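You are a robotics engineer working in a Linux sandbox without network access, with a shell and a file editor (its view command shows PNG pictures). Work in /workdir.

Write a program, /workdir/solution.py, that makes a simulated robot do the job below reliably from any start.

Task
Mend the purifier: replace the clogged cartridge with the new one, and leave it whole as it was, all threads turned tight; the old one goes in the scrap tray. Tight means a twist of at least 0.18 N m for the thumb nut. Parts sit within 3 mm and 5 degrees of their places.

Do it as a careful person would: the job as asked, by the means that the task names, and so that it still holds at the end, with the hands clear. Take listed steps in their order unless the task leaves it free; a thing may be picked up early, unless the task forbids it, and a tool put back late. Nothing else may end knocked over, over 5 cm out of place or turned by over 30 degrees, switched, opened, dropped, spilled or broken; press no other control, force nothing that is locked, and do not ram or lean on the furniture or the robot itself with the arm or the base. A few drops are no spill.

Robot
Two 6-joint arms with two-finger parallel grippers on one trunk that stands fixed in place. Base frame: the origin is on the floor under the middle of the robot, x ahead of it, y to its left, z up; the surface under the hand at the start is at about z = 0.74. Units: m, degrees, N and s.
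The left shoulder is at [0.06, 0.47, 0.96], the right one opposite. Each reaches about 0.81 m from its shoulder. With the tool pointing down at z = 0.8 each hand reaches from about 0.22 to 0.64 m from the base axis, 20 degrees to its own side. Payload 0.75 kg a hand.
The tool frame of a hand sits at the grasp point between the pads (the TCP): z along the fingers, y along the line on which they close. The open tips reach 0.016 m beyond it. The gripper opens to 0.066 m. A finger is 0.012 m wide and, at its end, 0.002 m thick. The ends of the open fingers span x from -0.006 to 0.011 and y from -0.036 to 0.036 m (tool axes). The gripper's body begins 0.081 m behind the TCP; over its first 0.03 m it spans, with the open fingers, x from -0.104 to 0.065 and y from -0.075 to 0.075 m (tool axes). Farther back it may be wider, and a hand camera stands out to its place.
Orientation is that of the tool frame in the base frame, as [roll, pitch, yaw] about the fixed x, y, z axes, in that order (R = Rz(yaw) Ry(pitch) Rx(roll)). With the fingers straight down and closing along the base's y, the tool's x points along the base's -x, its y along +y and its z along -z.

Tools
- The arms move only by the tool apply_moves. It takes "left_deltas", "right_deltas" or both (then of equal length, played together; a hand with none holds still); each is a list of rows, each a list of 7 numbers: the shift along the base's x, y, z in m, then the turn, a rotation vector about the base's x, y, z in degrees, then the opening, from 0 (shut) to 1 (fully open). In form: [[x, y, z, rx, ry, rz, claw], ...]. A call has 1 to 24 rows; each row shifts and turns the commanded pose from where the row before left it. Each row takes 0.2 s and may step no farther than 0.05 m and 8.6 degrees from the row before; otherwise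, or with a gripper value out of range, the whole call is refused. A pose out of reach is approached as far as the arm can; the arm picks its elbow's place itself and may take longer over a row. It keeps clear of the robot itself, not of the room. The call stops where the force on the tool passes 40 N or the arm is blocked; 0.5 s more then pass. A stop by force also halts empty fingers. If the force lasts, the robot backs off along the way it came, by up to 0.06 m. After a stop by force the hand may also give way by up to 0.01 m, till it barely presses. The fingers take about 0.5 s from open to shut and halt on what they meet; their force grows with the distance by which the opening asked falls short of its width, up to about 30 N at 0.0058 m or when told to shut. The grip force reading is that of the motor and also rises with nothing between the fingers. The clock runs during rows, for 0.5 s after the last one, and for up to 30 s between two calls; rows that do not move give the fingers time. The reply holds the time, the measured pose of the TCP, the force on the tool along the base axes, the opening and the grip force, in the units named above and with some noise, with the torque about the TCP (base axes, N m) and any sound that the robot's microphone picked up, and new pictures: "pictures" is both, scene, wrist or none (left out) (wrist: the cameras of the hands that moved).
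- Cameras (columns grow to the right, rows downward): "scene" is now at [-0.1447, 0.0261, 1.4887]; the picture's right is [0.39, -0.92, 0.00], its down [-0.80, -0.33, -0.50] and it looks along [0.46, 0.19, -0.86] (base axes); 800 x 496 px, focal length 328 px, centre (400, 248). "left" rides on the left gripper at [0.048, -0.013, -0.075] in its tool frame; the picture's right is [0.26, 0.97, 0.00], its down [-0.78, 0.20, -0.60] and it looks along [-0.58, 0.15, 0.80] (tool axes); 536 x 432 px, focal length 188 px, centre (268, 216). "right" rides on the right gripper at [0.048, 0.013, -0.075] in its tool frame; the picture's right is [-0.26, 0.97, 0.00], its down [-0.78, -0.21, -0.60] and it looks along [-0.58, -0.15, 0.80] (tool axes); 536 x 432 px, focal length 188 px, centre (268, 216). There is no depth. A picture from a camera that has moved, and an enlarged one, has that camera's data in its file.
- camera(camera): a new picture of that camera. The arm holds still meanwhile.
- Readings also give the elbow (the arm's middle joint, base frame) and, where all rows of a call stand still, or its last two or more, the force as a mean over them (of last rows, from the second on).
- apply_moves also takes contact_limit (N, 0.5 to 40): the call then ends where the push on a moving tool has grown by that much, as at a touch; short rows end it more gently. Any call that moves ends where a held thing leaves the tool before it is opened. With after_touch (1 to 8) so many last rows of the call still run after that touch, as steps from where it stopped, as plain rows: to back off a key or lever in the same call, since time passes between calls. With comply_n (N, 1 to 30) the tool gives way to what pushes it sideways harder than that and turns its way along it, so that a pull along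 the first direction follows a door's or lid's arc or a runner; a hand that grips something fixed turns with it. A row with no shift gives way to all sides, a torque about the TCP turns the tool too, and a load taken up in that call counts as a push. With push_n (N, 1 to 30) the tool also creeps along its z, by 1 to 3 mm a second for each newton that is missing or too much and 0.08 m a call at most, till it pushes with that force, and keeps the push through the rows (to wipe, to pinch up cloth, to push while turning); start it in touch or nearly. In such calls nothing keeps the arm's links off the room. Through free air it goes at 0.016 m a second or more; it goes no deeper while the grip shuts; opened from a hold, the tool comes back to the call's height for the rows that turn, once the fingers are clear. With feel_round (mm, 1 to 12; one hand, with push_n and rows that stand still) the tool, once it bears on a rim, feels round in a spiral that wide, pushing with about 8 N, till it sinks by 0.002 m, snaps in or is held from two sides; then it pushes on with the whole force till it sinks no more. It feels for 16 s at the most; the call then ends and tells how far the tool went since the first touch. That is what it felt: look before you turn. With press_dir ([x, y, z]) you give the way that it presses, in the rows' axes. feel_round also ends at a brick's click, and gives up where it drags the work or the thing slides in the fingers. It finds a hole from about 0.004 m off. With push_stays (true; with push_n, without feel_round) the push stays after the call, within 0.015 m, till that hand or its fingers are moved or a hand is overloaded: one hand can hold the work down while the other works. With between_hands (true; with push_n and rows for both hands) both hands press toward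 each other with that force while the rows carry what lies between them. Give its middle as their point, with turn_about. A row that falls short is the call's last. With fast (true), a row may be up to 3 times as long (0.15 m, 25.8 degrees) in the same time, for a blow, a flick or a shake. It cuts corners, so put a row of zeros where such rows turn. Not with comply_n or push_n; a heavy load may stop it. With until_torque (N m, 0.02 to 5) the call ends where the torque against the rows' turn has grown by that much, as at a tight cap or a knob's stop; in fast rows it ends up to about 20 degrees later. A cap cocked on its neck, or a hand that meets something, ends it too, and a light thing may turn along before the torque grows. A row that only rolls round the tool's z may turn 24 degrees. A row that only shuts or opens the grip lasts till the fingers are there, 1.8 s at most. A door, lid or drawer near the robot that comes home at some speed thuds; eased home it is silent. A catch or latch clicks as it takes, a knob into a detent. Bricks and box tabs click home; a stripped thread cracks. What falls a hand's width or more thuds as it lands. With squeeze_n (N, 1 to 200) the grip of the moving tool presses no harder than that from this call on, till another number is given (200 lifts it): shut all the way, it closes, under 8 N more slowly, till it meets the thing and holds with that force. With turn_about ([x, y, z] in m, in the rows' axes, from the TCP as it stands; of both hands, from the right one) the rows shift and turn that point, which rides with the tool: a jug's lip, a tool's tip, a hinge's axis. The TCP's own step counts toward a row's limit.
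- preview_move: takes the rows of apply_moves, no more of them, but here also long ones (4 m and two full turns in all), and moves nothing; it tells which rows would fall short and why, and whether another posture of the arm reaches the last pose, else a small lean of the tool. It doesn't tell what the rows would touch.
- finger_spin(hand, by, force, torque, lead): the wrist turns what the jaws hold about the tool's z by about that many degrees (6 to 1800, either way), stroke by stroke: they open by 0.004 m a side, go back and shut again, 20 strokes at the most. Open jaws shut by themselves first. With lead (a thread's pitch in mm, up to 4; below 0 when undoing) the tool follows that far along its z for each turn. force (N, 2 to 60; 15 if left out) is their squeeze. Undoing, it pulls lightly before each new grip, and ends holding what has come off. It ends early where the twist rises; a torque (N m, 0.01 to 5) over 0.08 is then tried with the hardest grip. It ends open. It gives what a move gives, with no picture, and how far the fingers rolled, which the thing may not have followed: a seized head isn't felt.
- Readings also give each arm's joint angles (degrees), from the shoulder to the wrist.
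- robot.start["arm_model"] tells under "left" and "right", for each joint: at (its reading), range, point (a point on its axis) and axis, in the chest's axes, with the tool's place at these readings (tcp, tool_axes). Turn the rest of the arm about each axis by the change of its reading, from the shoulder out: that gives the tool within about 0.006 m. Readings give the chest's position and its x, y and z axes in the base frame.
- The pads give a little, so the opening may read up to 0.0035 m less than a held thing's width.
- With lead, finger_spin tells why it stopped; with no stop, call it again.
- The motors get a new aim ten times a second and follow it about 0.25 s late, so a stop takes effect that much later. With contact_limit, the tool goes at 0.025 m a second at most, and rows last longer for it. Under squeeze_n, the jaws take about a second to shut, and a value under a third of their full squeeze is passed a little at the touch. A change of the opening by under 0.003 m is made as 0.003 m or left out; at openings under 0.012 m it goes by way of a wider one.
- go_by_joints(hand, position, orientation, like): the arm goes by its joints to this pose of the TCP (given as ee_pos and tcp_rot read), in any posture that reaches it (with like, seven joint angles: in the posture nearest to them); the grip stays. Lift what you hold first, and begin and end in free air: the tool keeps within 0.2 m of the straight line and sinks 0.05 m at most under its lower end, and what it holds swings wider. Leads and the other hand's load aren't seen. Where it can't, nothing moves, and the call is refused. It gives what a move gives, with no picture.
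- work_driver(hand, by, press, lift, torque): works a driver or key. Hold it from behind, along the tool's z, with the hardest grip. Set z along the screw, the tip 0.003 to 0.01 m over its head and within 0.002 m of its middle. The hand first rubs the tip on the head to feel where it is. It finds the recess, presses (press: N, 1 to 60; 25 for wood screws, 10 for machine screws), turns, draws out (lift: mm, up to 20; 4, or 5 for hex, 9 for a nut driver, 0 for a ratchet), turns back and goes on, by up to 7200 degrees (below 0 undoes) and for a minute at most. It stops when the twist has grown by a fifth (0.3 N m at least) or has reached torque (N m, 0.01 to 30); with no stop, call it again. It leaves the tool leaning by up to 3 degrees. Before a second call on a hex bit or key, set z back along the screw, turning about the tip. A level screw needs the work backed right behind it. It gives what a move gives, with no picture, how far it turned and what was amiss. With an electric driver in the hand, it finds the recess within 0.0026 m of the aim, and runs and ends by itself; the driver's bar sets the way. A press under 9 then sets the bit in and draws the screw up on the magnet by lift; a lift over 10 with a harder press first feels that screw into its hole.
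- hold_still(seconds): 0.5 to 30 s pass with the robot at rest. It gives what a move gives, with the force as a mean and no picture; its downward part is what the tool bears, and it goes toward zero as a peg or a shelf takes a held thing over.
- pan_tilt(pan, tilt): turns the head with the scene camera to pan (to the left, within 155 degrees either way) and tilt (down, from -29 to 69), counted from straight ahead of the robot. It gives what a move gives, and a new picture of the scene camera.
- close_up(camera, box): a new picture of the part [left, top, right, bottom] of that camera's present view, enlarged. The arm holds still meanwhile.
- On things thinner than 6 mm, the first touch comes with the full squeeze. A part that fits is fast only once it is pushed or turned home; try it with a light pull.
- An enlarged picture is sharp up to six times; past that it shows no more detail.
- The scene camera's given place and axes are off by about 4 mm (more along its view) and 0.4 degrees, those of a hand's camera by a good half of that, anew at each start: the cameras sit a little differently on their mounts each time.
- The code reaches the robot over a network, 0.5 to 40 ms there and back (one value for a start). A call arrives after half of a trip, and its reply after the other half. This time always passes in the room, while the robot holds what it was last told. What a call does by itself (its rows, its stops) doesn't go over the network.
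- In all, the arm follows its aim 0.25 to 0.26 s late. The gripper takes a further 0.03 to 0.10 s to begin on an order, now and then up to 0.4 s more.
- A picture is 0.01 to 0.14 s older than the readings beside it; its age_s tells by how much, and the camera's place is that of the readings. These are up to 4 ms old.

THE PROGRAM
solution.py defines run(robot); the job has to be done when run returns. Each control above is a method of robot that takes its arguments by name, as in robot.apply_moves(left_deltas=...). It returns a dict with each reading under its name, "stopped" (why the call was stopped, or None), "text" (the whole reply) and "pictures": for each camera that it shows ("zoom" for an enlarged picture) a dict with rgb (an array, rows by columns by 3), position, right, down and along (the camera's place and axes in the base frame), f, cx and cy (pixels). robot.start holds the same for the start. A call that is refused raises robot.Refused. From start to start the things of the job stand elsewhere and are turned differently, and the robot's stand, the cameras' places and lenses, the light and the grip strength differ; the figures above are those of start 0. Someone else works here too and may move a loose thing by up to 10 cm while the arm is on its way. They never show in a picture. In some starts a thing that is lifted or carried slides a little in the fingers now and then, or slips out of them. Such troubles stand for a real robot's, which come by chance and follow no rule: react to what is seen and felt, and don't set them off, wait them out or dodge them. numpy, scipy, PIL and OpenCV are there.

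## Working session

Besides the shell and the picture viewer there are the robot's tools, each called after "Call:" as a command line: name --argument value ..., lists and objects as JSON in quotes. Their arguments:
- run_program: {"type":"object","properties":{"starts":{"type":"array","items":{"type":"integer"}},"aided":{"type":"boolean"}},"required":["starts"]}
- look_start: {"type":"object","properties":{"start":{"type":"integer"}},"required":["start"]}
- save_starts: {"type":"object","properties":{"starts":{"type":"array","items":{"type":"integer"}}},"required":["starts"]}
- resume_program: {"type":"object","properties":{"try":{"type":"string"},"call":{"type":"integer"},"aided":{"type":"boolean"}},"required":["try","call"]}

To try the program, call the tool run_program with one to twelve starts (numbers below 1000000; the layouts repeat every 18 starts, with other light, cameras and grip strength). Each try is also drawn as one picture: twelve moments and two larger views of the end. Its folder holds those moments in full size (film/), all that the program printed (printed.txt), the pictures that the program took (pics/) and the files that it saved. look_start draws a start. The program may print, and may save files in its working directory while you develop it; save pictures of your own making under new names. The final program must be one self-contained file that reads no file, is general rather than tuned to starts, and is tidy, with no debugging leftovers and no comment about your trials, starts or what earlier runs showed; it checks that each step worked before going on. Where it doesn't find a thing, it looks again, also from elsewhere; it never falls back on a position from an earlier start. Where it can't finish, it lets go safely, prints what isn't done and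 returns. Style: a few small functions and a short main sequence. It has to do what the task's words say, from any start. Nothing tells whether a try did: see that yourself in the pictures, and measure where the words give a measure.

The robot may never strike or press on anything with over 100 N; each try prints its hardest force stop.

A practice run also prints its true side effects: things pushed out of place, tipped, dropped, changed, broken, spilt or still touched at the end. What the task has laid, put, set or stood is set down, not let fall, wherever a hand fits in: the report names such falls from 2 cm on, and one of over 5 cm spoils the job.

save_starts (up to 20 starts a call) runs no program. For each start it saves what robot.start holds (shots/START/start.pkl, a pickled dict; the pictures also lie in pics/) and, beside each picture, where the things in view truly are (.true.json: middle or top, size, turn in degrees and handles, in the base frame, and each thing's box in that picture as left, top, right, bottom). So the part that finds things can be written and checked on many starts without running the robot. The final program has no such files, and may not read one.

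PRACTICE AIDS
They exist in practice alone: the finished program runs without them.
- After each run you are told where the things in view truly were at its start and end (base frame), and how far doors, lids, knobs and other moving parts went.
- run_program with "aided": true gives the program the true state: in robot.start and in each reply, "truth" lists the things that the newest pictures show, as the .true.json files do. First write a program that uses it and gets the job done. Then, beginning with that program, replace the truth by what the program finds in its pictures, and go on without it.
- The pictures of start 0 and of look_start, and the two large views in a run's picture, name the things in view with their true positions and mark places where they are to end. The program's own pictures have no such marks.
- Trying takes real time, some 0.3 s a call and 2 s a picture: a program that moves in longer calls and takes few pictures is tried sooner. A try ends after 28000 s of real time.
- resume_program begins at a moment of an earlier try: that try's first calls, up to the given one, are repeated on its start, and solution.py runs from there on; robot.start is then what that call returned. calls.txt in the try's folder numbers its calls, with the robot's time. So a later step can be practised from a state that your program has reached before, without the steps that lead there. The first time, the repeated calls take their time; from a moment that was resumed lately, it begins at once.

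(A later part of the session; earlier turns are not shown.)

Call:
run_program --starts '[152,167,171,164,169,172,168,176,174,179,191,198]' --aided true

```text
start 152: the program ran to its end; ended at 728 s after 514 calls; force stops 0; side effects: filter old was dropped, not set down; picture: runs/026_start152/film.png
truly, at the start (base frame, m): purifier base middle [0.424, 0.094, 0.811], turned -24.0 degrees; centring ring middle [0.417, 0.097, 0.766], turned -24.0 degrees; centring ring middle [0.417, 0.097, 0.834], turned -24.0 degrees; carbon block middle [0.417, 0.097, 0.849], turned -24.0 degrees; clear housing middle [0.417, 0.097, 0.812], turned -24.0 degrees; housing lid middle [0.417, 0.097, 0.864], turned -24.0 degrees; new cartridge middle [0.403, 0.359, 0.759], turned 173.0 degrees; thumb nut middle [0.417, 0.097, 0.879], turned -24.0 degrees; clogged cartridge middle [0.417, 0.097, 0.8], turned -24.0 degrees; filter scrap top [0.339, -0.302, 0.744], turned -83.0 degrees; parts board middle [0.373, 0.253, 0.752], turned -90.0 degrees; leaflet middle [0.545, -0.222, 0.873], turned -88.0 degrees; scrap tray middle [0.339, -0.302, 0.755], turned -83.0 degrees
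truly, at the end (base frame, m): purifier base middle [0.424, 0.093, 0.811], turned -24.0 degrees; centring ring middle [0.418, 0.096, 0.766], turned -24.0 degrees; centring ring middle [0.276, 0.189, 0.766], turned -120.0 degrees; carbon block middle [0.276, 0.19, 0.751], turned 61.0 degrees; clear housing middle [0.486, 0.302, 0.79], turned -75.0 degrees; housing lid middle [0.486, 0.302, 0.842], turned -75.0 degrees; new cartridge middle [0.275, 0.322, 0.77], turned 100.0 degrees; thumb nut middle [0.326, -0.001, 0.747], turned -134.0 degrees; clogged cartridge middle [0.221, -0.069, 0.77], turned -134.0 degrees; filter scrap top [0.339, -0.302, 0.744], turned -83.0 degrees; scrap tray middle [0.339, -0.302, 0.755], turned -83.0 degrees; parts board middle [0.373, 0.253, 0.752], turned -90.0 degrees; leaflet middle [0.545, -0.222, 0.873], turned -88.0 degrees
Mishap: the right hand does not see the clogged cartridge that it is to take
Mishap: the right hand does not see the clogged cartridge that it is to take
Mishap: the right hand does not see the clogged cartridge that it is to take
Mishap: the right hand does not see the clogged cartridge that it is to take
Mishap: the right hand does not see the clogged cartridge that it is to take
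Mishap: the right hand does not see the clogged cartridge that it is to take
Mishap: the right hand does not see the clogged cartridge that it is to take
Not done: put the clogged cartridge in the scrap tray; put the new cartridge on; put the centring ring on; put the carbo
Mishap: the clogged cartridge slipped out of the fingers

start 167: the program ran to its end; ended at 606 s after 507 calls; force stops 0; side effects: none; picture: runs/026_start167/film.png
truly, at the start (base frame, m): purifier base middle [0.358, 0.121, 0.811], turned -131.0 degrees; centring ring middle [0.363, 0.127, 0.766], turned -131.0 degrees; centring ring middle [0.363, 0.127, 0.834], turned -131.0 degrees; carbon block middle [0.363, 0.127, 0.849], turned -131.0 degrees; clear housing middle [0.363, 0.127, 0.812], turned -131.0 degrees; housing lid middle [0.363, 0.127, 0.864], turned -131.0 degrees; new cartridge middle [0.459, 0.324, 0.78], turned 142.0 degrees; thumb nut middle [0.363, 0.127, 0.879], turned -131.0 degrees; clogged cartridge middle [0.363, 0.127, 0.8], turned -131.0 degrees; filter scrap top [0.375, -0.232, 0.744], turned -96.0 degrees; scrap tray middle [0.375, -0.232, 0.755], turned -96.0 degrees; leaflet middle [0.591, -0.189, 0.873], turned -86.0 degrees; parts board middle [0.408, 0.291, 0.752], turned -104.0 degrees
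truly, at the end (base frame, m): purifier base middle [0.358, 0.121, 0.811], turned -131.0 degrees; centring ring middle [0.363, 0.126, 0.766], turned -131.0 degrees; centring ring middle [0.364, 0.126, 0.834], turned -132.0 degrees; carbon block middle [0.363, 0.126, 0.849], turned -132.0 degrees; clear housing middle [0.249, 0.223, 0.79], turned -120.0 degrees; housing lid middle [0.249, 0.223, 0.842], turned -120.0 degrees; new cartridge middle [0.364, 0.126, 0.8], turned 99.0 degrees; thumb nut middle [0.5, 0.232, 0.747], turned 137.0 degrees; clogged cartridge middle [0.378, -0.237, 0.774], turned -165.0 degrees; filter scrap top [0.375, -0.232, 0.744], turned -96.0 degrees; parts board middle [0.408, 0.291, 0.752], turned -104.0 degrees; scrap tray middle [0.375, -0.232, 0.755], turned -96.0 degrees; leaflet middle [0.591, -0.189, 0.873], turned -86.0 degrees
ERR m.fk(q)[0]-[0,0,TABLE])*1000
                 ~^^^^^^^^^^^^^^^^^^^^^^
KeyError: 'left_joint angles'

start 171: the program ran to its end; ended at 953 s after 719 calls; force stops 0; side effects: none; picture: runs/026_start171/film.png
truly, at the start (base frame, m): purifier base middle [0.426, -0.132, 0.811], turned -139.0 degrees; centring ring middle [0.432, -0.127, 0.766], turned -139.0 degrees; centring ring middle [0.432, -0.127, 0.834], turned -139.0 degrees; carbon block middle [0.432, -0.127, 0.849], turned -139.0 degrees; clear housing middle [0.432, -0.127, 0.812], turned -139.0 degrees; housing lid middle [0.432, -0.127, 0.864], turned -139.0 degrees; new cartridge middle [0.428, 0.143, 0.78], turned -37.0 degrees; thumb nut middle [0.432, -0.127, 0.879], turned -139.0 degrees; clogged cartridge middle [0.432, -0.127, 0.8], turned -139.0 degrees; filter scrap top [0.443, -0.374,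 0.744], turned -98.0 degrees; parts board middle [0.477, 0.137, 0.752], turned -110.0 degrees; scrap tray middle [0.443, -0.374, 0.755], turned -98.0 degrees; leaflet middle [0.659, -0.265, 0.873], turned -94.0 degrees
truly, at the end (base frame, m): purifier base middle [0.426, -0.132, 0.811], turned -139.0 degrees; centring ring middle [0.432, -0.127, 0.766], turned -139.0 degrees; centring ring middle [0.431, -0.127, 0.834], turned -138.0 degrees; carbon block middle [0.432, -0.127, 0.849], turned -145.0 degrees; clear housing middle [0.431, -0.128, 0.812], turned -134.0 degrees; housing lid middle [0.431, -0.127, 0.864], turned -134.0 degrees; new cartridge middle [0.432, -0.127, 0.8], turned -173.0 degrees; thumb nut middle [0.431, -0.127, 0.879], turned -128.0 degrees; clogged cartridge middle [0.446, -0.377, 0.774], turned 127.0 degrees; filter scrap top [0.443, -0.374, 0.744], turned -98.0 degrees; scrap tray middle [0.443, -0.374, 0.755], turned -98.0 degrees; parts board middle [0.477, 0.137, 0.752], turned -110.0 degrees
Mishap: the housing with its lid slipped out of the fingers

start 164: the program ran to its end; ended at 916 s after 706 calls; force stops 0; side effects: none; picture: runs/026_start164/film.png
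truly, at the start (base frame, m): purifier base middle [0.378, -0.032, 0.811], turned -63.0 degrees; carbon block middle [0.375, -0.025, 0.849], turned -63.0 degrees; clear housing middle [0.375, -0.025, 0.812], turned -63.0 degrees; housing lid middle [0.375, -0.025, 0.864], turned -63.0 degrees; new cartridge middle [0.476, 0.297, 0.78], turned 63.0 degrees; thumb nut middle [0.375, -0.025, 0.879], turned -63.0 degrees; clogged cartridge middle [0.375, -0.025, 0.8], turned -63.0 degrees; filter scrap top [0.415, -0.267, 0.744], turned -92.0 degrees; scrap tray middle [0.415, -0.267, 0.755], turned -92.0 degrees; leaflet middle [0.661, -0.204, 0.873], turned -83.0 degrees; parts board middle [0.501, 0.253, 0.752], turned -122.0 degrees
truly, at the end (base frame, m): purifier base middle [0.376, -0.031, 0.811], turned -62.0 degrees; centring ring middle [0.373, -0.024, 0.766], turned -61.0 degrees; centring ring middle [0.373, -0.024, 0.834], turned -62.0 degrees; carbon block middle [0.372, -0.025, 0.849], turned -63.0 degrees; clear housing middle [0.373, -0.024, 0.812], turned -62.0 degrees; housing lid middle [0.372, -0.024, 0.864], turned -63.0 degrees; new cartridge middle [0.373, -0.024, 0.8], turned 18.0 degrees; thumb nut middle [0.373, -0.025, 0.879], turned -52.0 degrees; clogged cartridge middle [0.413, -0.274, 0.774], turned -44.0 degrees; filter scrap top [0.415, -0.267, 0.744], turned -92.0 degrees; scrap tray middle [0.415, -0.267, 0.755], turned -92.0 degrees; parts board middle [0.501, 0.253, 0.752], turned -122.0 degrees

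start 169: the program ran to its end; ended at 997 s after 802 calls; force stops 0; side effects: none; picture: runs/026_start169/film.png
truly, at the start (base frame, m): purifier base middle [0.398, 0.077, 0.811], turned -118.0 degrees; centring ring middle [0.401, 0.084, 0.766], turned -118.0 degrees; centring ring middle [0.401, 0.084, 0.834], turned -118.0 degrees; carbon block middle [0.401, 0.084, 0.849], turned -118.0 degrees; clear housing middle [0.401, 0.084, 0.812], turned -118.0 degrees; housing lid middle [0.401, 0.084, 0.864], turned -118.0 degrees; new cartridge middle [0.453, 0.271, 0.78], turned 61.0 degrees; thumb nut middle [0.401, 0.084, 0.879], turned -118.0 degrees; clogged cartridge middle [0.401, 0.084, 0.8], turned -118.0 degrees; filter scrap top [0.459, -0.314, 0.744], turned -91.0 degrees; scrap tray middle [0.459, -0.314, 0.755], turned -91.0 degrees; leaflet middle [0.646, -0.208, 0.873], turned -92.0 degrees; parts board middle [0.485, 0.251, 0.752], turned -79.0 degrees
truly, at the end (base frame, m): purifier base middle [0.398, 0.077, 0.811], turned -118.0 degrees; centring ring middle [0.402, 0.083, 0.766], turned -119.0 degrees; centring ring middle [0.401, 0.083, 0.834], turned -119.0 degrees; carbon block middle [0.401, 0.083, 0.849], turned -178.0 degrees; clear housing middle [0.401, 0.082, 0.812], turned -119.0 degrees; housing lid middle [0.401, 0.083, 0.864], turned -119.0 degrees; new cartridge middle [0.401, 0.083, 0.8], turned 39.0 degrees; thumb nut middle [0.401, 0.083, 0.879], turned 97.0 degrees; clogged cartridge middle [0.465, -0.315, 0.774], turned -179.0 degrees; filter scrap top [0.46, -0.314, 0.744], turned -91.0 degrees; scrap tray middle [0.46, -0.314, 0.755], turned -91.0 degrees; parts board middle [0.484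, 0.251, 0.752], turned -79.0 degrees
Mishap: TEST

start 172: the program ran to its end; ended at 531 s after 414 calls; force stops 0; side effects: none; picture: runs/026_start172/film.png
truly, at the start (base frame, m): purifier base middle [0.474, 0.122, 0.811], turned -113.0 degrees; centring ring middle [0.477, 0.129, 0.766], turned -113.0 degrees; centring ring middle [0.477, 0.129, 0.834], turned -113.0 degrees; carbon block middle [0.477, 0.129, 0.849], turned -113.0 degrees; clear housing middle [0.477, 0.129, 0.812], turned -113.0 degrees; housing lid middle [0.477, 0.129, 0.864], turned -113.0 degrees; new cartridge middle [0.386, 0.313, 0.78], turned -8.0 degrees; thumb nut middle [0.477, 0.129, 0.879], turned -113.0 degrees; clogged cartridge middle [0.477, 0.129, 0.8], turned -113.0 degrees; filter scrap top [0.328, -0.25, 0.744], turned -75.0 degrees; parts board middle [0.364, 0.284, 0.752], turned -89.0 degrees; leaflet middle [0.561, -0.196, 0.873], turned -93.0 degrees; scrap tray middle [0.328, -0.25, 0.755], turned -75.0 degrees
truly, at the end (base frame, m): purifier base middle [0.474, 0.122, 0.811], turned -113.0 degrees; centring ring middle [0.477, 0.129, 0.766], turned -114.0 degrees; centring ring middle [0.259, 0.311, 0.766], turned -98.0 degrees; carbon block middle [0.259, 0.311, 0.751], turned -113.0 degrees; clear housing middle [0.319, 0.129, 0.79], turned -131.0 degrees; housing lid middle [0.319, 0.129, 0.842], turned -132.0 degrees; new cartridge middle [0.478, 0.128, 0.8], turned -22.0 degrees; thumb nut middle [0.468, 0.379, 0.747], turned 167.0 degrees; clogged cartridge middle [0.328, -0.256, 0.774], turned -155.0 degrees; filter scrap top [0.328, -0.25, 0.744], turned -75.0 degrees; parts board middle [0.364, 0.284,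 0.752], turned -89.0 degrees; scrap tray middle [0.328, -0.25, 0.755], turned -75.0 degrees; leaflet middle [0.561, -0.196, 0.873], turned -93.0 degrees; blue towel middle [0.789, 0.232, 0.77], its own corners [[0.863, 0.337, 0.754], [0.781, 0.251, 0.741], [0.786, 0.086, 0.741], [0.717, 0.267, 0.741]], 15% lying open
Mishap: the housing with its lid slipped out of the fingers
ERR m.fk(q)[0]-[0,0,TABLE])*1000
                 ~^^^^^^^^^^^^^^^^^^^^^^
KeyError: 'left_joint angles'

start 168: the program ran to its end; ended at 1018 s after 817 calls; force stops 0; side effects: none; picture: runs/026_start168/film.png
truly, at the start (base frame, m): purifier base middle [0.413, -0.058, 0.811], turned -92.0 degrees; centring ring middle [0.413, -0.051, 0.766], turned -92.0 degrees; centring ring middle [0.413, -0.051, 0.834], turned -92.0 degrees; carbon block middle [0.413, -0.051, 0.849], turned -92.0 degrees; clear housing middle [0.413, -0.051, 0.812], turned -92.0 degrees; housing lid middle [0.413, -0.051, 0.864], turned -92.0 degrees; new cartridge middle [0.498, 0.174, 0.759], turned -50.0 degrees; thumb nut middle [0.413, -0.051, 0.879], turned -92.0 degrees; clogged cartridge middle [0.413, -0.051, 0.8], turned -92.0 degrees; filter scrap top [0.375, -0.411, 0.744], turned -85.0 degrees; leaflet middle [0.61, -0.274, 0.873], turned -93.0 degrees; scrap tray middle [0.375, -0.411, 0.755], turned -85.0 degrees; parts board middle [0.419, 0.102, 0.752], turned -56.0 degrees
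truly, at the end (base frame, m): purifier base middle [0.413, -0.058, 0.811], turned -92.0 degrees; centring ring middle [0.413, -0.05, 0.766], turned -91.0 degrees; centring ring middle [0.413, -0.05, 0.834], turned -86.0 degrees; carbon block middle [0.413, -0.049, 0.849], turned -107.0 degrees; clear housing middle [0.413, -0.049, 0.812], turned -96.0 degrees; housing lid middle [0.413, -0.05, 0.864], turned -97.0 degrees; new cartridge middle [0.413, -0.049, 0.8], turned 65.0 degrees; thumb nut middle [0.413, -0.05, 0.879], turned -88.0 degrees; clogged cartridge middle [0.364, -0.4, 0.774], turned -69.0 degrees; filter scrap top [0.375, -0.411, 0.744], turned -85.0 degrees; scrap tray middle [0.375, -0.411, 0.755], turned -85.0 degrees; leaflet middle [0.61, -0.274, 0.873], turned -93.0 degrees; parts board middle [0.419, 0.102, 0.752], turned -56.0 degrees
Mishap: TEST

start 176: the program ran to its end; ended at 995 s after 782 calls; force stops 0; side effects: none; picture: runs/026_start176/film.png
truly, at the start (base frame, m): purifier base middle [0.354, 0.072, 0.811], turned -55.0 degrees; centring ring middle [0.35, 0.078, 0.766], turned -55.0 degrees; centring ring middle [0.35, 0.078, 0.834], turned -55.0 degrees; carbon block middle [0.35, 0.078, 0.849], turned -55.0 degrees; clear housing middle [0.35, 0.078, 0.812], turned -55.0 degrees; housing lid middle [0.35, 0.078, 0.864], turned -55.0 degrees; new cartridge middle [0.502, 0.281, 0.78], turned -128.0 degrees; thumb nut middle [0.35, 0.078, 0.879], turned -55.0 degrees; clogged cartridge middle [0.35, 0.078, 0.8], turned -55.0 degrees; filter scrap top [0.499, -0.309, 0.744], turned -105.0 degrees; parts board middle [0.484, 0.256, 0.752], turned -109.0 degrees; scrap tray middle [0.499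, -0.309, 0.755], turned -105.0 degrees; leaflet middle [0.728, -0.16, 0.873], turned -89.0 degrees
truly, at the end (base frame, m): purifier base middle [0.352, 0.072, 0.811], turned -57.0 degrees; centring ring middle [0.348, 0.079, 0.766], turned -57.0 degrees; centring ring middle [0.348, 0.078, 0.834], turned -58.0 degrees; carbon block middle [0.348, 0.078, 0.849], turned -115.0 degrees; clear housing middle [0.349, 0.078, 0.812], turned -57.0 degrees; housing lid middle [0.348, 0.079, 0.864], turned -58.0 degrees; new cartridge middle [0.348, 0.078, 0.8], turned -100.0 degrees; thumb nut middle [0.348, 0.078, 0.879], turned -27.0 degrees; clogged cartridge middle [0.5, -0.316, 0.774], turned 171.0 degrees; filter scrap top [0.499, -0.309, 0.744], turned -105.0 degrees; scrap tray middle [0.499, -0.309, 0.755], turned -105.0 degrees; parts board middle [0.484, 0.256, 0.752], turned -109.0 degrees
Mishap: TEST

start 174: the program ran to its end; ended at 590 s after 495 calls; force stops 0; side effects: none; picture: runs/026_start174/film.png
truly, at the start (base frame, m): purifier base middle [0.363, 0.015, 0.811], turned -75.0 degrees; centring ring middle [0.361, 0.022, 0.834], turned -75.0 degrees; carbon block middle [0.361, 0.022, 0.849], turned -75.0 degrees; clear housing middle [0.361, 0.022, 0.812], turned -75.0 degrees; housing lid middle [0.361, 0.022, 0.864], turned -75.0 degrees; new cartridge middle [0.394, 0.259, 0.78], turned -158.0 degrees; thumb nut middle [0.361, 0.022, 0.879], turned -75.0 degrees; clogged cartridge middle [0.361, 0.022, 0.8], turned -75.0 degrees; filter scrap top [0.344, -0.234, 0.744], turned -124.0 degrees; scrap tray middle [0.344, -0.234, 0.755], turned -124.0 degrees; parts board middle [0.412, 0.3, 0.752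], turned -95.0 degrees; leaflet middle [0.619, -0.182, 0.873], turned -81.0 degrees
truly, at the end (base frame, m): purifier base middle [0.361, 0.016, 0.811], turned -75.0 degrees; centring ring middle [0.359, 0.023, 0.766], turned -75.0 degrees; centring ring middle [0.36, 0.024, 0.834], turned -96.0 degrees; carbon block middle [0.245, 0.389, 0.751], turned -85.0 degrees; clear housing middle [0.273, 0.141, 0.79], turned -92.0 degrees; housing lid middle [0.273, 0.14, 0.842], turned -92.0 degrees; new cartridge middle [0.36, 0.023, 0.8], turned -137.0 degrees; thumb nut middle [0.312, 0.29, 0.747], turned -172.0 degrees; clogged cartridge middle [0.337, -0.241, 0.774], turned -166.0 degrees; filter scrap top [0.344, -0.233, 0.744], turned -124.0 degrees; parts board middle [0.412, 0.3, 0.752], turned -95.0 degrees; scrap tray middle [0.344, -0.233, 0.755], turned -124.0 degrees; leaflet middle [0.619, -0.182, 0.873], turned -81.0 degrees
Mishap: the carbon block is not where it was
ERR m.fk(q)[0]-[0,0,TABLE])*1000
                 ~^^^^^^^^^^^^^^^^^^^^^^
KeyError: 'left_joint angles'

start 179: the program ran to its end; ended at 622 s after 530 calls; force stops 0; side effects: none; picture: runs/026_start179/film.png
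truly, at the start (base frame, m): purifier base middle [0.361, 0.06, 0.811], turned -76.0 degrees; centring ring middle [0.359, 0.067, 0.766], turned -76.0 degrees; centring ring middle [0.359, 0.067, 0.834], turned -76.0 degrees; carbon block middle [0.359, 0.067, 0.849], turned -76.0 degrees; clear housing middle [0.359, 0.067, 0.812], turned -76.0 degrees; housing lid middle [0.359, 0.067, 0.864], turned -76.0 degrees; new cartridge middle [0.401, 0.265, 0.78], turned 110.0 degrees; thumb nut middle [0.359, 0.067, 0.879], turned -76.0 degrees; clogged cartridge middle [0.359, 0.067, 0.8], turned -76.0 degrees; filter scrap top [0.397, -0.268, 0.744], turned -112.0 degrees; parts board middle [0.408, 0.3, 0.752], turned -90.0 degrees; scrap tray middle [0.397, -0.268, 0.755], turned -112.0 degrees; leaflet middle [0.608, -0.133, 0.873], turned -90.0 degrees
truly, at the end (base frame, m): purifier base middle [0.361, 0.06, 0.811], turned -77.0 degrees; centring ring middle [0.359, 0.067, 0.766], turned -77.0 degrees; centring ring middle [0.359, 0.067, 0.834], turned -77.0 degrees; carbon block middle [0.36, 0.066, 0.849], turned -77.0 degrees; clear housing middle [0.258, 0.177, 0.79], turned -109.0 degrees; housing lid middle [0.258, 0.177, 0.842], turned -109.0 degrees; new cartridge middle [0.359, 0.066, 0.8], turned 130.0 degrees; thumb nut middle [0.501, 0.374, 0.747], turned -146.0 degrees; clogged cartridge middle [0.397, -0.27, 0.774], turned -170.0 degrees; filter scrap top [0.397, -0.268, 0.744], turned -112.0 degrees; parts board middle [0.408, 0.3, 0.752], turned -90.0 degrees; leaflet middle [0.608, -0.133, 0.873], turned -90.0 degrees; scrap tray middle [0.397, -0.268, 0.755], turned -112.0 degrees
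ERR m.fk(q)[0]-[0,0,TABLE])*1000
                 ~^^^^^^^^^^^^^^^^^^^^^^
KeyError: 'left_joint angles'

start 191: the program ran to its end; ended at 528 s after 425 calls; force stops 0; side effects: none; picture: runs/026_start191/film.png
truly, at the start (base frame, m): purifier base middle [0.354, 0.022, 0.811], turned -75.0 degrees; centring ring middle [0.352, 0.029, 0.766], turned -75.0 degrees; centring ring middle [0.352, 0.029, 0.834], turned -75.0 degrees; carbon block middle [0.352, 0.029, 0.849], turned -75.0 degrees; clear housing middle [0.352, 0.029, 0.812], turned -75.0 degrees; housing lid middle [0.352, 0.029, 0.864], turned -75.0 degrees; new cartridge middle [0.4, 0.278, 0.78], turned -64.0 degrees; thumb nut middle [0.352, 0.029, 0.879], turned -75.0 degrees; clogged cartridge middle [0.352, 0.029, 0.8], turned -75.0 degrees; filter scrap top [0.341, -0.286, 0.744], turned -102.0 degrees; leaflet middle [0.552, -0.209, 0.873], turned -91.0 degrees; scrap tray middle [0.341, -0.286, 0.755], turned -102.0 degrees; parts board middle [0.372, 0.25, 0.752], turned -98.0 degrees
truly, at the end (base frame, m): purifier base middle [0.354, 0.022, 0.811], turned -76.0 degrees; centring ring middle [0.353, 0.029, 0.766], turned -76.0 degrees; centring ring middle [0.27, 0.318, 0.766], turned -101.0 degrees; carbon block middle [0.27, 0.319, 0.751], turned -101.0 degrees; clear housing middle [0.269, 0.148, 0.79], turned -106.0 degrees; housing lid middle [0.269, 0.147, 0.842], turned -106.0 degrees; new cartridge middle [0.353, 0.028, 0.8], turned -46.0 degrees; thumb nut middle [0.489, 0.323, 0.747], turned -153.0 degrees; clogged cartridge middle [0.343, -0.288, 0.774], turned -174.0 degrees; filter scrap top [0.341, -0.286, 0.744], turned -102.0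 degrees; parts board middle [0.372, 0.25, 0.752], turned -98.0 degrees; leaflet middle [0.552, -0.209, 0.873], turned -91.0 degrees; scrap tray middle [0.341, -0.286, 0.755], turned -102.0 degrees
ERR m.fk(q)[0]-[0,0,TABLE])*1000
                 ~^^^^^^^^^^^^^^^^^^^^^^
KeyError: 'left_joint angles'

start 198: the program ran to its end; ended at 855 s after 706 calls; force stops 0; side effects: none; picture: runs/026_start198/film.png
truly, at the start (base frame, m): purifier base middle [0.506, 0.182, 0.811], turned -75.0 degrees; carbon block middle [0.504, 0.189, 0.849], turned -75.0 degrees; clear housing middle [0.504, 0.189, 0.812], turned -75.0 degrees; housing lid middle [0.504, 0.189, 0.864], turned -75.0 degrees; new cartridge middle [0.442, 0.328, 0.78], turned 44.0 degrees; clogged cartridge middle [0.504, 0.189, 0.8], turned -75.0 degrees; filter scrap top [0.411, -0.176, 0.744], turned -96.0 degrees; scrap tray middle [0.411, -0.176, 0.755], turned -96.0 degrees; parts board middle [0.41, 0.336, 0.752], turned -91.0 degrees; leaflet middle [0.608, -0.157, 0.873], turned -90.0 degrees
truly, at the end (base frame, m): purifier base middle [0.507, 0.182, 0.811], turned -75.0 degrees; carbon block middle [0.505, 0.189, 0.849], turned -75.0 degrees; clear housing middle [0.505, 0.189, 0.812], turned -74.0 degrees; housing lid middle [0.505, 0.189, 0.864], turned -75.0 degrees; new cartridge middle [0.506, 0.189, 0.8], turned 48.0 degrees; thumb nut middle [0.505, 0.189, 0.879], turned -53.0 degrees; clogged cartridge middle [0.416, -0.182, 0.774], turned -175.0 degrees; filter scrap top [0.412, -0.176, 0.744], turned -96.0 degrees; parts board middle [0.41, 0.337, 0.752], turned -91.0 degrees; scrap tray middle [0.412, -0.176, 0.755], turned -96.0 degrees
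```

```bash
cd /workdir; ls; cat harness.py; wc -l part*.py
```

```text
dev
harness.py
mont.py
out.txt
part1.py
part2.py
part3.py
pics
runs
shots
solution.py
start0
tail.py


import pickle, json, time, os, traceback, builtins
np.set_printoptions(precision=4,suppress=True,linewidth=190)
OUT=open('out.txt','w')
def say(*a):
    builtins.print(*a,file=OUT); OUT.flush()
def print(*a):
    builtins.print(*[str(x)[:110] for x in a]); say('!!',*a)
class Spy:
    def __init__(s,robot,tape=None):
        s.r=robot; s.Refused=robot.Refused; s.n=0; s.old=tape or []; s.start=s.old[0][2] if tape else robot.start
        s.truth=s.start.get('truth'); s.tape=[('start',{},s.start)]; s.cpu=time.process_time()
    def __getattr__(s,name):
        def f(**kw):
            cpu=time.process_time()-s.cpu; s.n+=1
            if s.n<len(s.old):
                assert s.old[s.n][0]==name,(s.n,name,s.old[s.n][0]); r=s.old[s.n][2]
            else: r=getattr(s.r,name)(**kw)
            s.tape.append((name,kw,r)); s.cpu=time.process_time()
            if r.get('truth'): s.truth=r['truth']
            side=kw.get('hand') or ('left' if 'left_deltas' in kw else 'right' if 'right_deltas' in kw else None)
            slow=f'cpu={cpu:.1f}' if cpu>1.5 else ''
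            if side:
                extra=r['text'].split('clock:')[0].strip(); arm=ARMS[side]
                opts={k:v for k,v in kw.items() if 'deltas' not in k and k!='hand'}
                q=np.radians(r[side+'_joint angles'])[JOINTS]; p=np.array(r[side+'_ee_pos']); p=(p+arm.fk(q+arm.offsets)[0]-arm.fk(q)[0]-[0,0,TABLE])*1000
                say(f"   #{s.n} t={r['clock']} {side[0]} p={p.round(1).tolist()} F={r[side+'_wrist_force']} Mz={r[side+'_moment'][2]} j4={r[side+'_joint angles'][3]} j7={r[side+'_joint angles'][6]} w={r[side+'_width']}",opts or '',(r['stopped'] or '').split(' (the readings')[0],extra if extra not in('done','') else '',[(k,v) for k,v in r.items() if k!='text' and isinstance(v,(str,list)) and not k.startswith(('left','right','chest','stopped','truth','head'))] or '',slow)
            else: say(f"   #{s.n} {name}",slow)
            return r
        return f
VIEWS=[]; ARMS={}; FITS=[]
_init=View.__init__
def _view(s,arm,pic):
    _init(s,arm,pic); s.n=arm.robot.n
    VIEWS.append(dict(n=s.n,side=arm.side,pic=pic,width=arm.width,offsets=arm.offsets.copy(),eye=arm.eye.copy(),eye_axes=arm.eye_axes.copy(),read=s.read,truth=arm.robot.truth))
View.__init__=_view
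_ainit=Arm.__init__
def _arm(s,robot,side): ARMS[side]=s; _ainit(s,robot,side); s.given_eye=s.eye
Arm.__init__=_arm
mm=lambda v:(np.asarray(v)*1000).round(1).tolist()
_fit=fit; QUIET=[0]
def fit(view,shape,p,R=np.eye(3),reach=0.01,depth=0.003,tilt=0.001,cover=None):
    out=_fit(view,shape,p,R,reach,depth,tilt,cover)
    FITS.append(dict(n=view.n,shape=(shape.solids,shape.rims,shape.sides),p=p,R=R,args=(reach,depth,tilt),cover=cover and ((cover[0].solids,cover[0].rims,cover[0].sides),cover[1],cover[2]),out=out))
    if not QUIET[0]: say(f'      fit@{view.n} q={out[0]:.2f} moved={mm(out[1]-p)} at={mm(out[1]-[0,0,TABLE])} axis={mm(out[2][:,2])}')
    return out
def _wrap(name,show=False,quiet=False):
    f=globals()[name]
    def g(*a,**k):
        if not quiet: say(f'> {name}',*[getattr(x,'name',None) or getattr(x,'side','') if isinstance(x,(Part,Arm)) else '' for x in a])
        QUIET[0]+=quiet
        try: r=f(*a,**k)
        finally: QUIET[0]-=quiet
        if show: say(f'< {name}',show(r,*a))
        return r
    globals()[name]=g
def tru(name):
    return [(t['name'],t.get('centre'),t.get('yaw'),t.get('tilt')) for t in ARMS['left'].robot.truth or [] if t['name'] in name]
for _n in 'make_way stand_up lay find_tray survey pick hand_over set_down scrap thread unscrew start_nut tighten back_off hover_over_nut'.split(): _wrap(_n)
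_wrap('comes_away',lambda r,a:r)
_wrap('see_held',lambda r,a:(mm(a.load.in_hand[0]),mm(a.load.in_hand[1][:,2])))
_wrap('find',lambda r,b,p:(p.foot,p.axes[:,2],p.upturned,[t for t in tru(('thumb nut','carbon block','centring ring')) if t[0]==p.name]))
_wrap('fit_whole',lambda r,v,n:(v.n,round(r[0],2),r[1],r[2][:,2]),True)
_wrap('calibrate',lambda r,b,a:(r[0],np.degrees(a.offsets)))
_wrap('calibrate_camera',lambda r,a:(mm(a.eye-a.given_eye)))
_wrap('free_spot',lambda r,b,*_:(r,np.degrees(b.lean)))
_wrap('tray_middle',lambda r,v:r)
_wrap('lower',lambda r,a,foot,*_:(mm(r),mm(foot-[0,0,TABLE]),mm(a.load.in_hand[0])))
_wrap('over_rod',lambda r,b,*_:(mm(b.worker.pose[0]+b.worker.pose[1]@b.worker.load.in_hand[0]-b.body.foot),tru(('thumb nut','new cartridge','purifier base'))))
_wrap('take',lambda r,b,a,p:(mm(p.in_hand[0]),mm(p.in_hand[1][:,2])))
_wrap('grip_nut',lambda r,b,t:(mm(b.worker.pose[0]-b.nut.tcp(b.worker.pose[1])),mm(b.nut.lift),tru(('thumb nut','purifier base'))))
_run=run
def run(robot):
    tape=None
    if os.path.exists('/workdir/resume.txt'):
        name,n=open('/workdir/resume.txt').read().split(); tape=pickle.load(open(f'/workdir/runs/{name}/views.pkl','rb'))[2][:int(n)+1]
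    robot=Spy(robot,tape)
    try: _run(robot)
    except Exception: say(traceback.format_exc()); print('ERR',traceback.format_exc()[-100:])
    finally: pickle.dump((VIEWS,robot.start,robot.tape,FITS),open('views.pkl','wb'))
  274 part1.py
  321 part2.py
  852 part3.py
 1447 total
```

```bash
cd /workdir; cat part1.py
```

```text
"""Replace the clogged cartridge of a water purifier, guided by the hand cameras."""
import copy
import itertools
from functools import partial

import cv2
import numpy as np
from scipy import ndimage
from scipy.optimize import least_squares
from scipy.spatial import ConvexHull
from scipy.spatial.transform import Rotation

UP = np.array([0.0, 0.0, 1.0])
JOINTS = [0, 1, 3, 4, 5, 6]
FRICTION = np.radians([0.05, 0.74, 0.28, 0.02, 0.11, 0.1])
SAG = np.radians([0.0, -1.0, -0.45, 0.0, -0.05, 0.0])
TOUCH = 6.0
OPEN = 0.066
TABLE = 0.74
ROD = 0.142


class Trouble(Exception):
    """A step did not work."""


def unit(v):
    return v / np.linalg.norm(v, axis=-1, keepdims=True)


def best(options):
    """The option with the highest first entry."""
    return max(options, key=lambda option: option[0])


def turn(rotvec):
    return Rotation.from_rotvec(rotvec).as_matrix()


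def rotvec(R):
    return Rotation.from_matrix(R).as_rotvec()


def align(a, b):
    """The least turn that brings direction a onto direction b."""
    normal = np.cross(a, b)
    return turn(unit(normal + 1e-12) * np.arctan2(np.linalg.norm(normal), a @ b))


def shift(before, after):
    """The row that takes one pose to another."""
    return np.r_[after[0] - before[0], np.degrees(rotvec(after[1] @ before[1].T))]


def heading_of(v):
    return np.arctan2(v[1], v[0])


def tool_axes(heading, lean=0.0):
    """Fingers down, camera behind them as seen along the heading, tips leaning forward."""
    return Rotation.from_euler("yz", [-lean, heading]).as_matrix() @ np.diag([-1.0, 1.0, -1.0])


class Arm:
    """One arm, moved in true coordinates: its readings plus calibrated joint offsets."""

    def __init__(self, robot, side):
        self.robot, self.side = robot, side
        self.sign = 1 if side == "left" else -1
        model, chest = robot.start["arm_model"][side], np.array(robot.start["chest position"])
        self.axes = unit(np.array(model["axis"])[JOINTS])
        self.points = np.array(model["point"])[JOINTS] + chest
        self.home = np.radians(model["at"])[JOINTS]
        self.limits = np.radians(model["range"])[JOINTS]
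        self.home_pose = np.array(model["tcp"]) + chest, turn(rotvec(np.array(model["tool_axes"]).T))
        self.points[5], self.axes[5] = self.home_pose[0], -self.sign * self.home_pose[1][:, 2]
        self.offsets, self.claw, self.load = np.zeros(6), 1.0, None
        self.note(robot.start)
        self.aim, self.sag, self.adrift = self.read + SAG, SAG, True
        p, R = self.fk(self.read)[:2]
        picture = robot.start["pictures"][side]
        self.eye = (picture["position"] - p) @ R
        self.eye_axes = turn(rotvec(R.T @ np.stack([picture["right"], picture["down"], picture["along"]], 1)))

    def fk(self, q):
        """Tool position, tool axes and Jacobian at these joint angles."""
        R, t, axes, points = np.eye(3), np.zeros(3), [], []
        for axis, point, r in zip(self.axes, self.points, turn(self.axes * (q - self.home)[:, None])):
            axes.append(R @ axis)
            points.append(R @ point + t)
            R, t = R @ r, t + R @ (point - r @ point)
        p = R @ self.home_pose[0] + t
        return p, R @ self.home_pose[1], np.r_[np.cross(axes, p - np.array(points)).T, np.transpose(axes)]

    def ik(self, p, R, q):
        for _ in range(40):
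            here, axes, J = self.fk(q)
            step = np.linalg.solve(J.T @ J + 2e-5 * np.eye(6), J.T @ np.r_[p - here, rotvec(R @ axes.T)])
            q = q + step / max(1.0, np.abs(step).max() / 0.3)
            q[2] = max(q[2], np.radians(6))
            if np.abs(step).max() < 1e-5:
                break
        return q

    def note(self, reply):
        self.reply, self.width = reply, reply[self.side + "_width"]
        self.support, self.torque = reply[self.side + "_wrist_force"][2], reply[self.side + "_moment"][2]
        R = Rotation.from_euler("xyz", reply[self.side + "_tcp_rot"], degrees=True).as_matrix()
        self.read = self.ik(np.array(reply[self.side + "_ee_pos"]), R,
                            np.radians(reply[self.side + "_joint angles"])[JOINTS])

    @property
    def pose(self):
        return self.fk(self.read + self.offsets)[:2]

    def bearing(self, p):
        return heading_of(p - self.points[1])

    def spare_reach(self, p, R):
        """How much farther the wrist could go before the elbow is too straight to steer well."""
        return 0.59 - np.linalg.norm(p - 0.2 * R[..., 2] - self.points[1], axis=-1)

    def solve(self, p, R):
        """Joint angles for this pose, with the wrist unflipped and its roll in range."""
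        q = np.array([-self.sign * self.bearing(p - 0.2 * R[:, 2]), 0.3, 1.4, 1.6 * (R[2, 2] > -0.5), 1.4, 0.0])
        axes = self.fk(q)[1]
        q[5] = -self.sign * np.arctan2(R[:, 0] @ axes[:, 1], R[:, 0] @ axes[:, 0])
        q = self.ik(p, R, q)
        q[5] = (q[5] + np.pi) % (2 * np.pi) - np.pi
        return q

    def meets_body(self, p, R):
        """Whether the robot's own body is in the way of coming down to this pose."""
        low, axes = self.fk(self.solve(p, R) - self.offsets + self.sag)[:2]
        rows = [[*shift(self.fk(self.aim), (low + UP * 0.17, axes)), self.claw], [0, 0, -0.174, 0, 0, 0, self.claw]]
        return "robot's body" in self.robot.preview_move(**{self.side + "_deltas": np.array(rows).tolist()})["text"]

    def move(self, p, R, step=0.035, touch=False, **options):
        """Go in a straight line, leading each joint by its friction so that none hangs back."""
        start = q = self.read
        p0, swing = self.pose[0], self.solve(p, R) - self.offsets - start
        axes = [self.fk(start + self.offsets + share * swing)[1] for share in np.linspace(0, 1, 9)]
        turned = 8 * max(np.linalg.norm(rotvec(a @ b.T)) for a, b in zip(axes, axes[1:]))
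        count = int(np.ceil(max(np.linalg.norm(p - p0) / step, turned / 0.11, 1)))
        lag, rows, aim = self.aim - self.sag - q, [], self.fk(self.aim)
        for share in np.arange(1, count + 1) / count:
            axes = self.fk(start + self.offsets + share * swing)[1]
            new = self.ik(p0 + share * (p - p0), axes, q + self.offsets) - self.offsets
            way = np.sign(new - q) * (np.abs(new - q) * count > 6e-4)
            lag = np.where(way == 0, 0.8 * np.clip(lag, -FRICTION, FRICTION), way * FRICTION)
            q, before, aim = new, aim, self.fk(new + lag + self.sag)
            row = shift(before, aim)
            parts = int(max(np.linalg.norm(row[:3]) / 0.049, np.linalg.norm(row[3:]) / 8.5)) + 1
            rows += [[*row / parts, self.claw]] * parts
        self.aim = q + lag + self.sag
        rest = [[0, 0, 0, 0, 0, 0, self.claw]] * (1 + 2 * int(np.abs(swing).max() / count > 0.025))
        if self.play(rows + rest, **options) and not touch:
            self.learn(way * (way * (self.read - start) > 0.002))
        return not self.reply["stopped"]

    def learn(self, way):
        """After a move through free air, put down to sag whatever friction does not explain."""
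        seen = self.aim - self.sag - self.read
        if self.support < TOUCH and not self.adrift:
            self.sag = self.sag + 0.5 * (seen - np.where(way == 0, np.clip(seen, -FRICTION, FRICTION), way * FRICTION))

    def anchor(self):
        """The motors' aim wanders, and a stop loses it: give them a new one where the arm stands."""
        p, R = self.fk(self.read + SAG)[:2]
        self.note(self.robot.go_by_joints(
            hand=self.side, position=p.tolist(), like=self.reply[self.side + "_joint angles"],
            orientation=Rotation.from_matrix(R).as_euler("xyz", degrees=True).tolist()))
        self.aim, self.sag, self.adrift = self.ik(p, R, self.read), SAG, False

    def trim(self, goal, point, level=False):
        """Bring this point of the tool over the goal, or also to its level, with the joints that have the least play."""
        for count in range(8):
            p, R, J = self.fk(self.read + self.offsets)
            error = goal - p - R @ point
            if np.linalg.norm(error * [1, 1, level]) > 0.025:
                raise Trouble(f"the {self.side} arm does not get to its place")
            rising = level and abs(error[2]) > 0.0012 and (error[2] > 0 or self.support < TOUCH)
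            if not rising and (count > 2 or np.linalg.norm(error[:2]) < 0.0006):
                break
            levers = (J[:3].T + np.cross(J[3:].T, R @ point)) * np.outer([1, 0, rising, 0, 1, 0], [1, 1, rising])
            change, start = error @ np.linalg.pinv(levers), self.read
            way = np.sign(change) * (np.abs(change) * np.linalg.norm(levers, axis=1) > 0.00025)
            before = self.fk(self.aim)
            self.aim = np.where(way == 0, self.aim, start + change + way * FRICTION + self.sag)
            self.play([[*shift(before, self.fk(self.aim)), self.claw], [0] * 6 + [self.claw]])
            self.learn(way * (way * (self.read - start) > 0))

    @property
    def twist(self):
        """The wrist's roll in degrees, anticlockwise as seen from behind the hand."""
        return self.sign * np.degrees(self.read[5])

    def roll(self, degrees, step=23.0, **options):
        """Turn the last joint alone."""
        count = int(abs(degrees) / step) + 1
        row = [0, 0, 0, *(-self.fk(self.aim)[1][:, 2] * degrees / count), self.claw]
        self.aim = self.aim + np.radians([0, 0, 0, 0, 0, self.sign * degrees])
        return self.play([row] * count, **options)

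    def play(self, rows, **options):
        """Run these rows; false if they were stopped."""
        for first in range(0, len(rows), 24):
            some = np.array(rows[first:first + 24], float).tolist()
            self.note(self.robot.apply_moves(**{self.side + "_deltas": some}, **options))
            if self.reply["stopped"] or "out of reach" in self.reply["text"]:
                self.aim, self.adrift = self.read + self.sag, True
            if self.lost_load:
                raise Trouble(f"the {self.load.name} slipped out of the fingers")
            if self.reply["stopped"]:
                return False
        return True

    @property
    def lost_load(self):
        return self.load is not None and self.width < self.load.width - 0.006

    def grip(self, width):
        self.claw = float(np.clip(width / OPEN, 0, 1))
        self.play([[0, 0, 0, 0, 0, 0, self.claw]], squeeze_n=200)

    def release(self, width):
        """Stop pressing, then open the fingers."""
        self.move(*self.pose, touch=True)
        self.grip(width)

    def look(self, at=None, around=0.0):
        """A picture of the hand camera, enlarged on these points and what is around them if there are any."""
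        if at is None:
            return View(self, self.robot.camera(camera=self.side)["pictures"][self.side])
        whole = self.robot.start["pictures"][self.side]
        p, R = self.pose
        seen = (np.atleast_2d(at) - p - R @ self.eye) @ R @ self.eye_axes
        scale = whole["f"] / np.maximum(seen[:, 2:], 0.02)
        uv = seen[:, :2] * scale + [whole["cx"], whole["cy"]]
        low, high = (uv - around * scale).min(0), (uv + around * scale).max(0)
        size = np.array(whole["rgb"].shape[1::-1])
        half = size / 2 * np.clip(1.25 * ((high - low) / size).max(), 0.25, 0.8)
        middle = np.clip((low + high) / 2, half, size - half)
        box = np.r_[middle - half, middle + half].round().astype(int).tolist()
        return View(self, self.robot.close_up(camera=self.side, box=box)["pictures"]["zoom"])

    def travel(self, p, R):
        """Rise above all that stands on the table, go across and come down to this pose."""
        here, axes = self.pose
        height = TABLE + 0.165 + (max(self.load.in_hand[0][2], 0.018) if self.load else 0.018)
        if np.linalg.norm((p - here)[:2]) > 0.015 or np.linalg.norm(rotvec(R @ axes.T)) > 0.45:
            if here[2] < height - 0.005:
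                self.go(self.within_reach(np.r_[here[:2], height], axes), axes)
            self.anchor()
            if p[2] < height - 0.005:
                self.go(self.within_reach(np.r_[p[:2], height], R), R)
        self.go(p, R)
        if self.adrift:
            self.anchor()

    def within_reach(self, p, R):
        inward = unit((self.points[1] - p) * [1, 1, 0])
        while self.spare_reach(p, R) < 0:
            p = p + 0.002 * inward
        return p

    def go(self, p, R, **options):
        if not self.move(p, R, **options):
            raise Trouble(f"the {self.side} arm was stopped: {self.reply['stopped']}")

    def withdraw(self):
        rest = np.array([0.28, 0.34 * self.sign, 1.06])
        if self.adrift or np.linalg.norm(self.pose[0] - rest) > 0.03:
            self.travel(rest, tool_axes(0))
```

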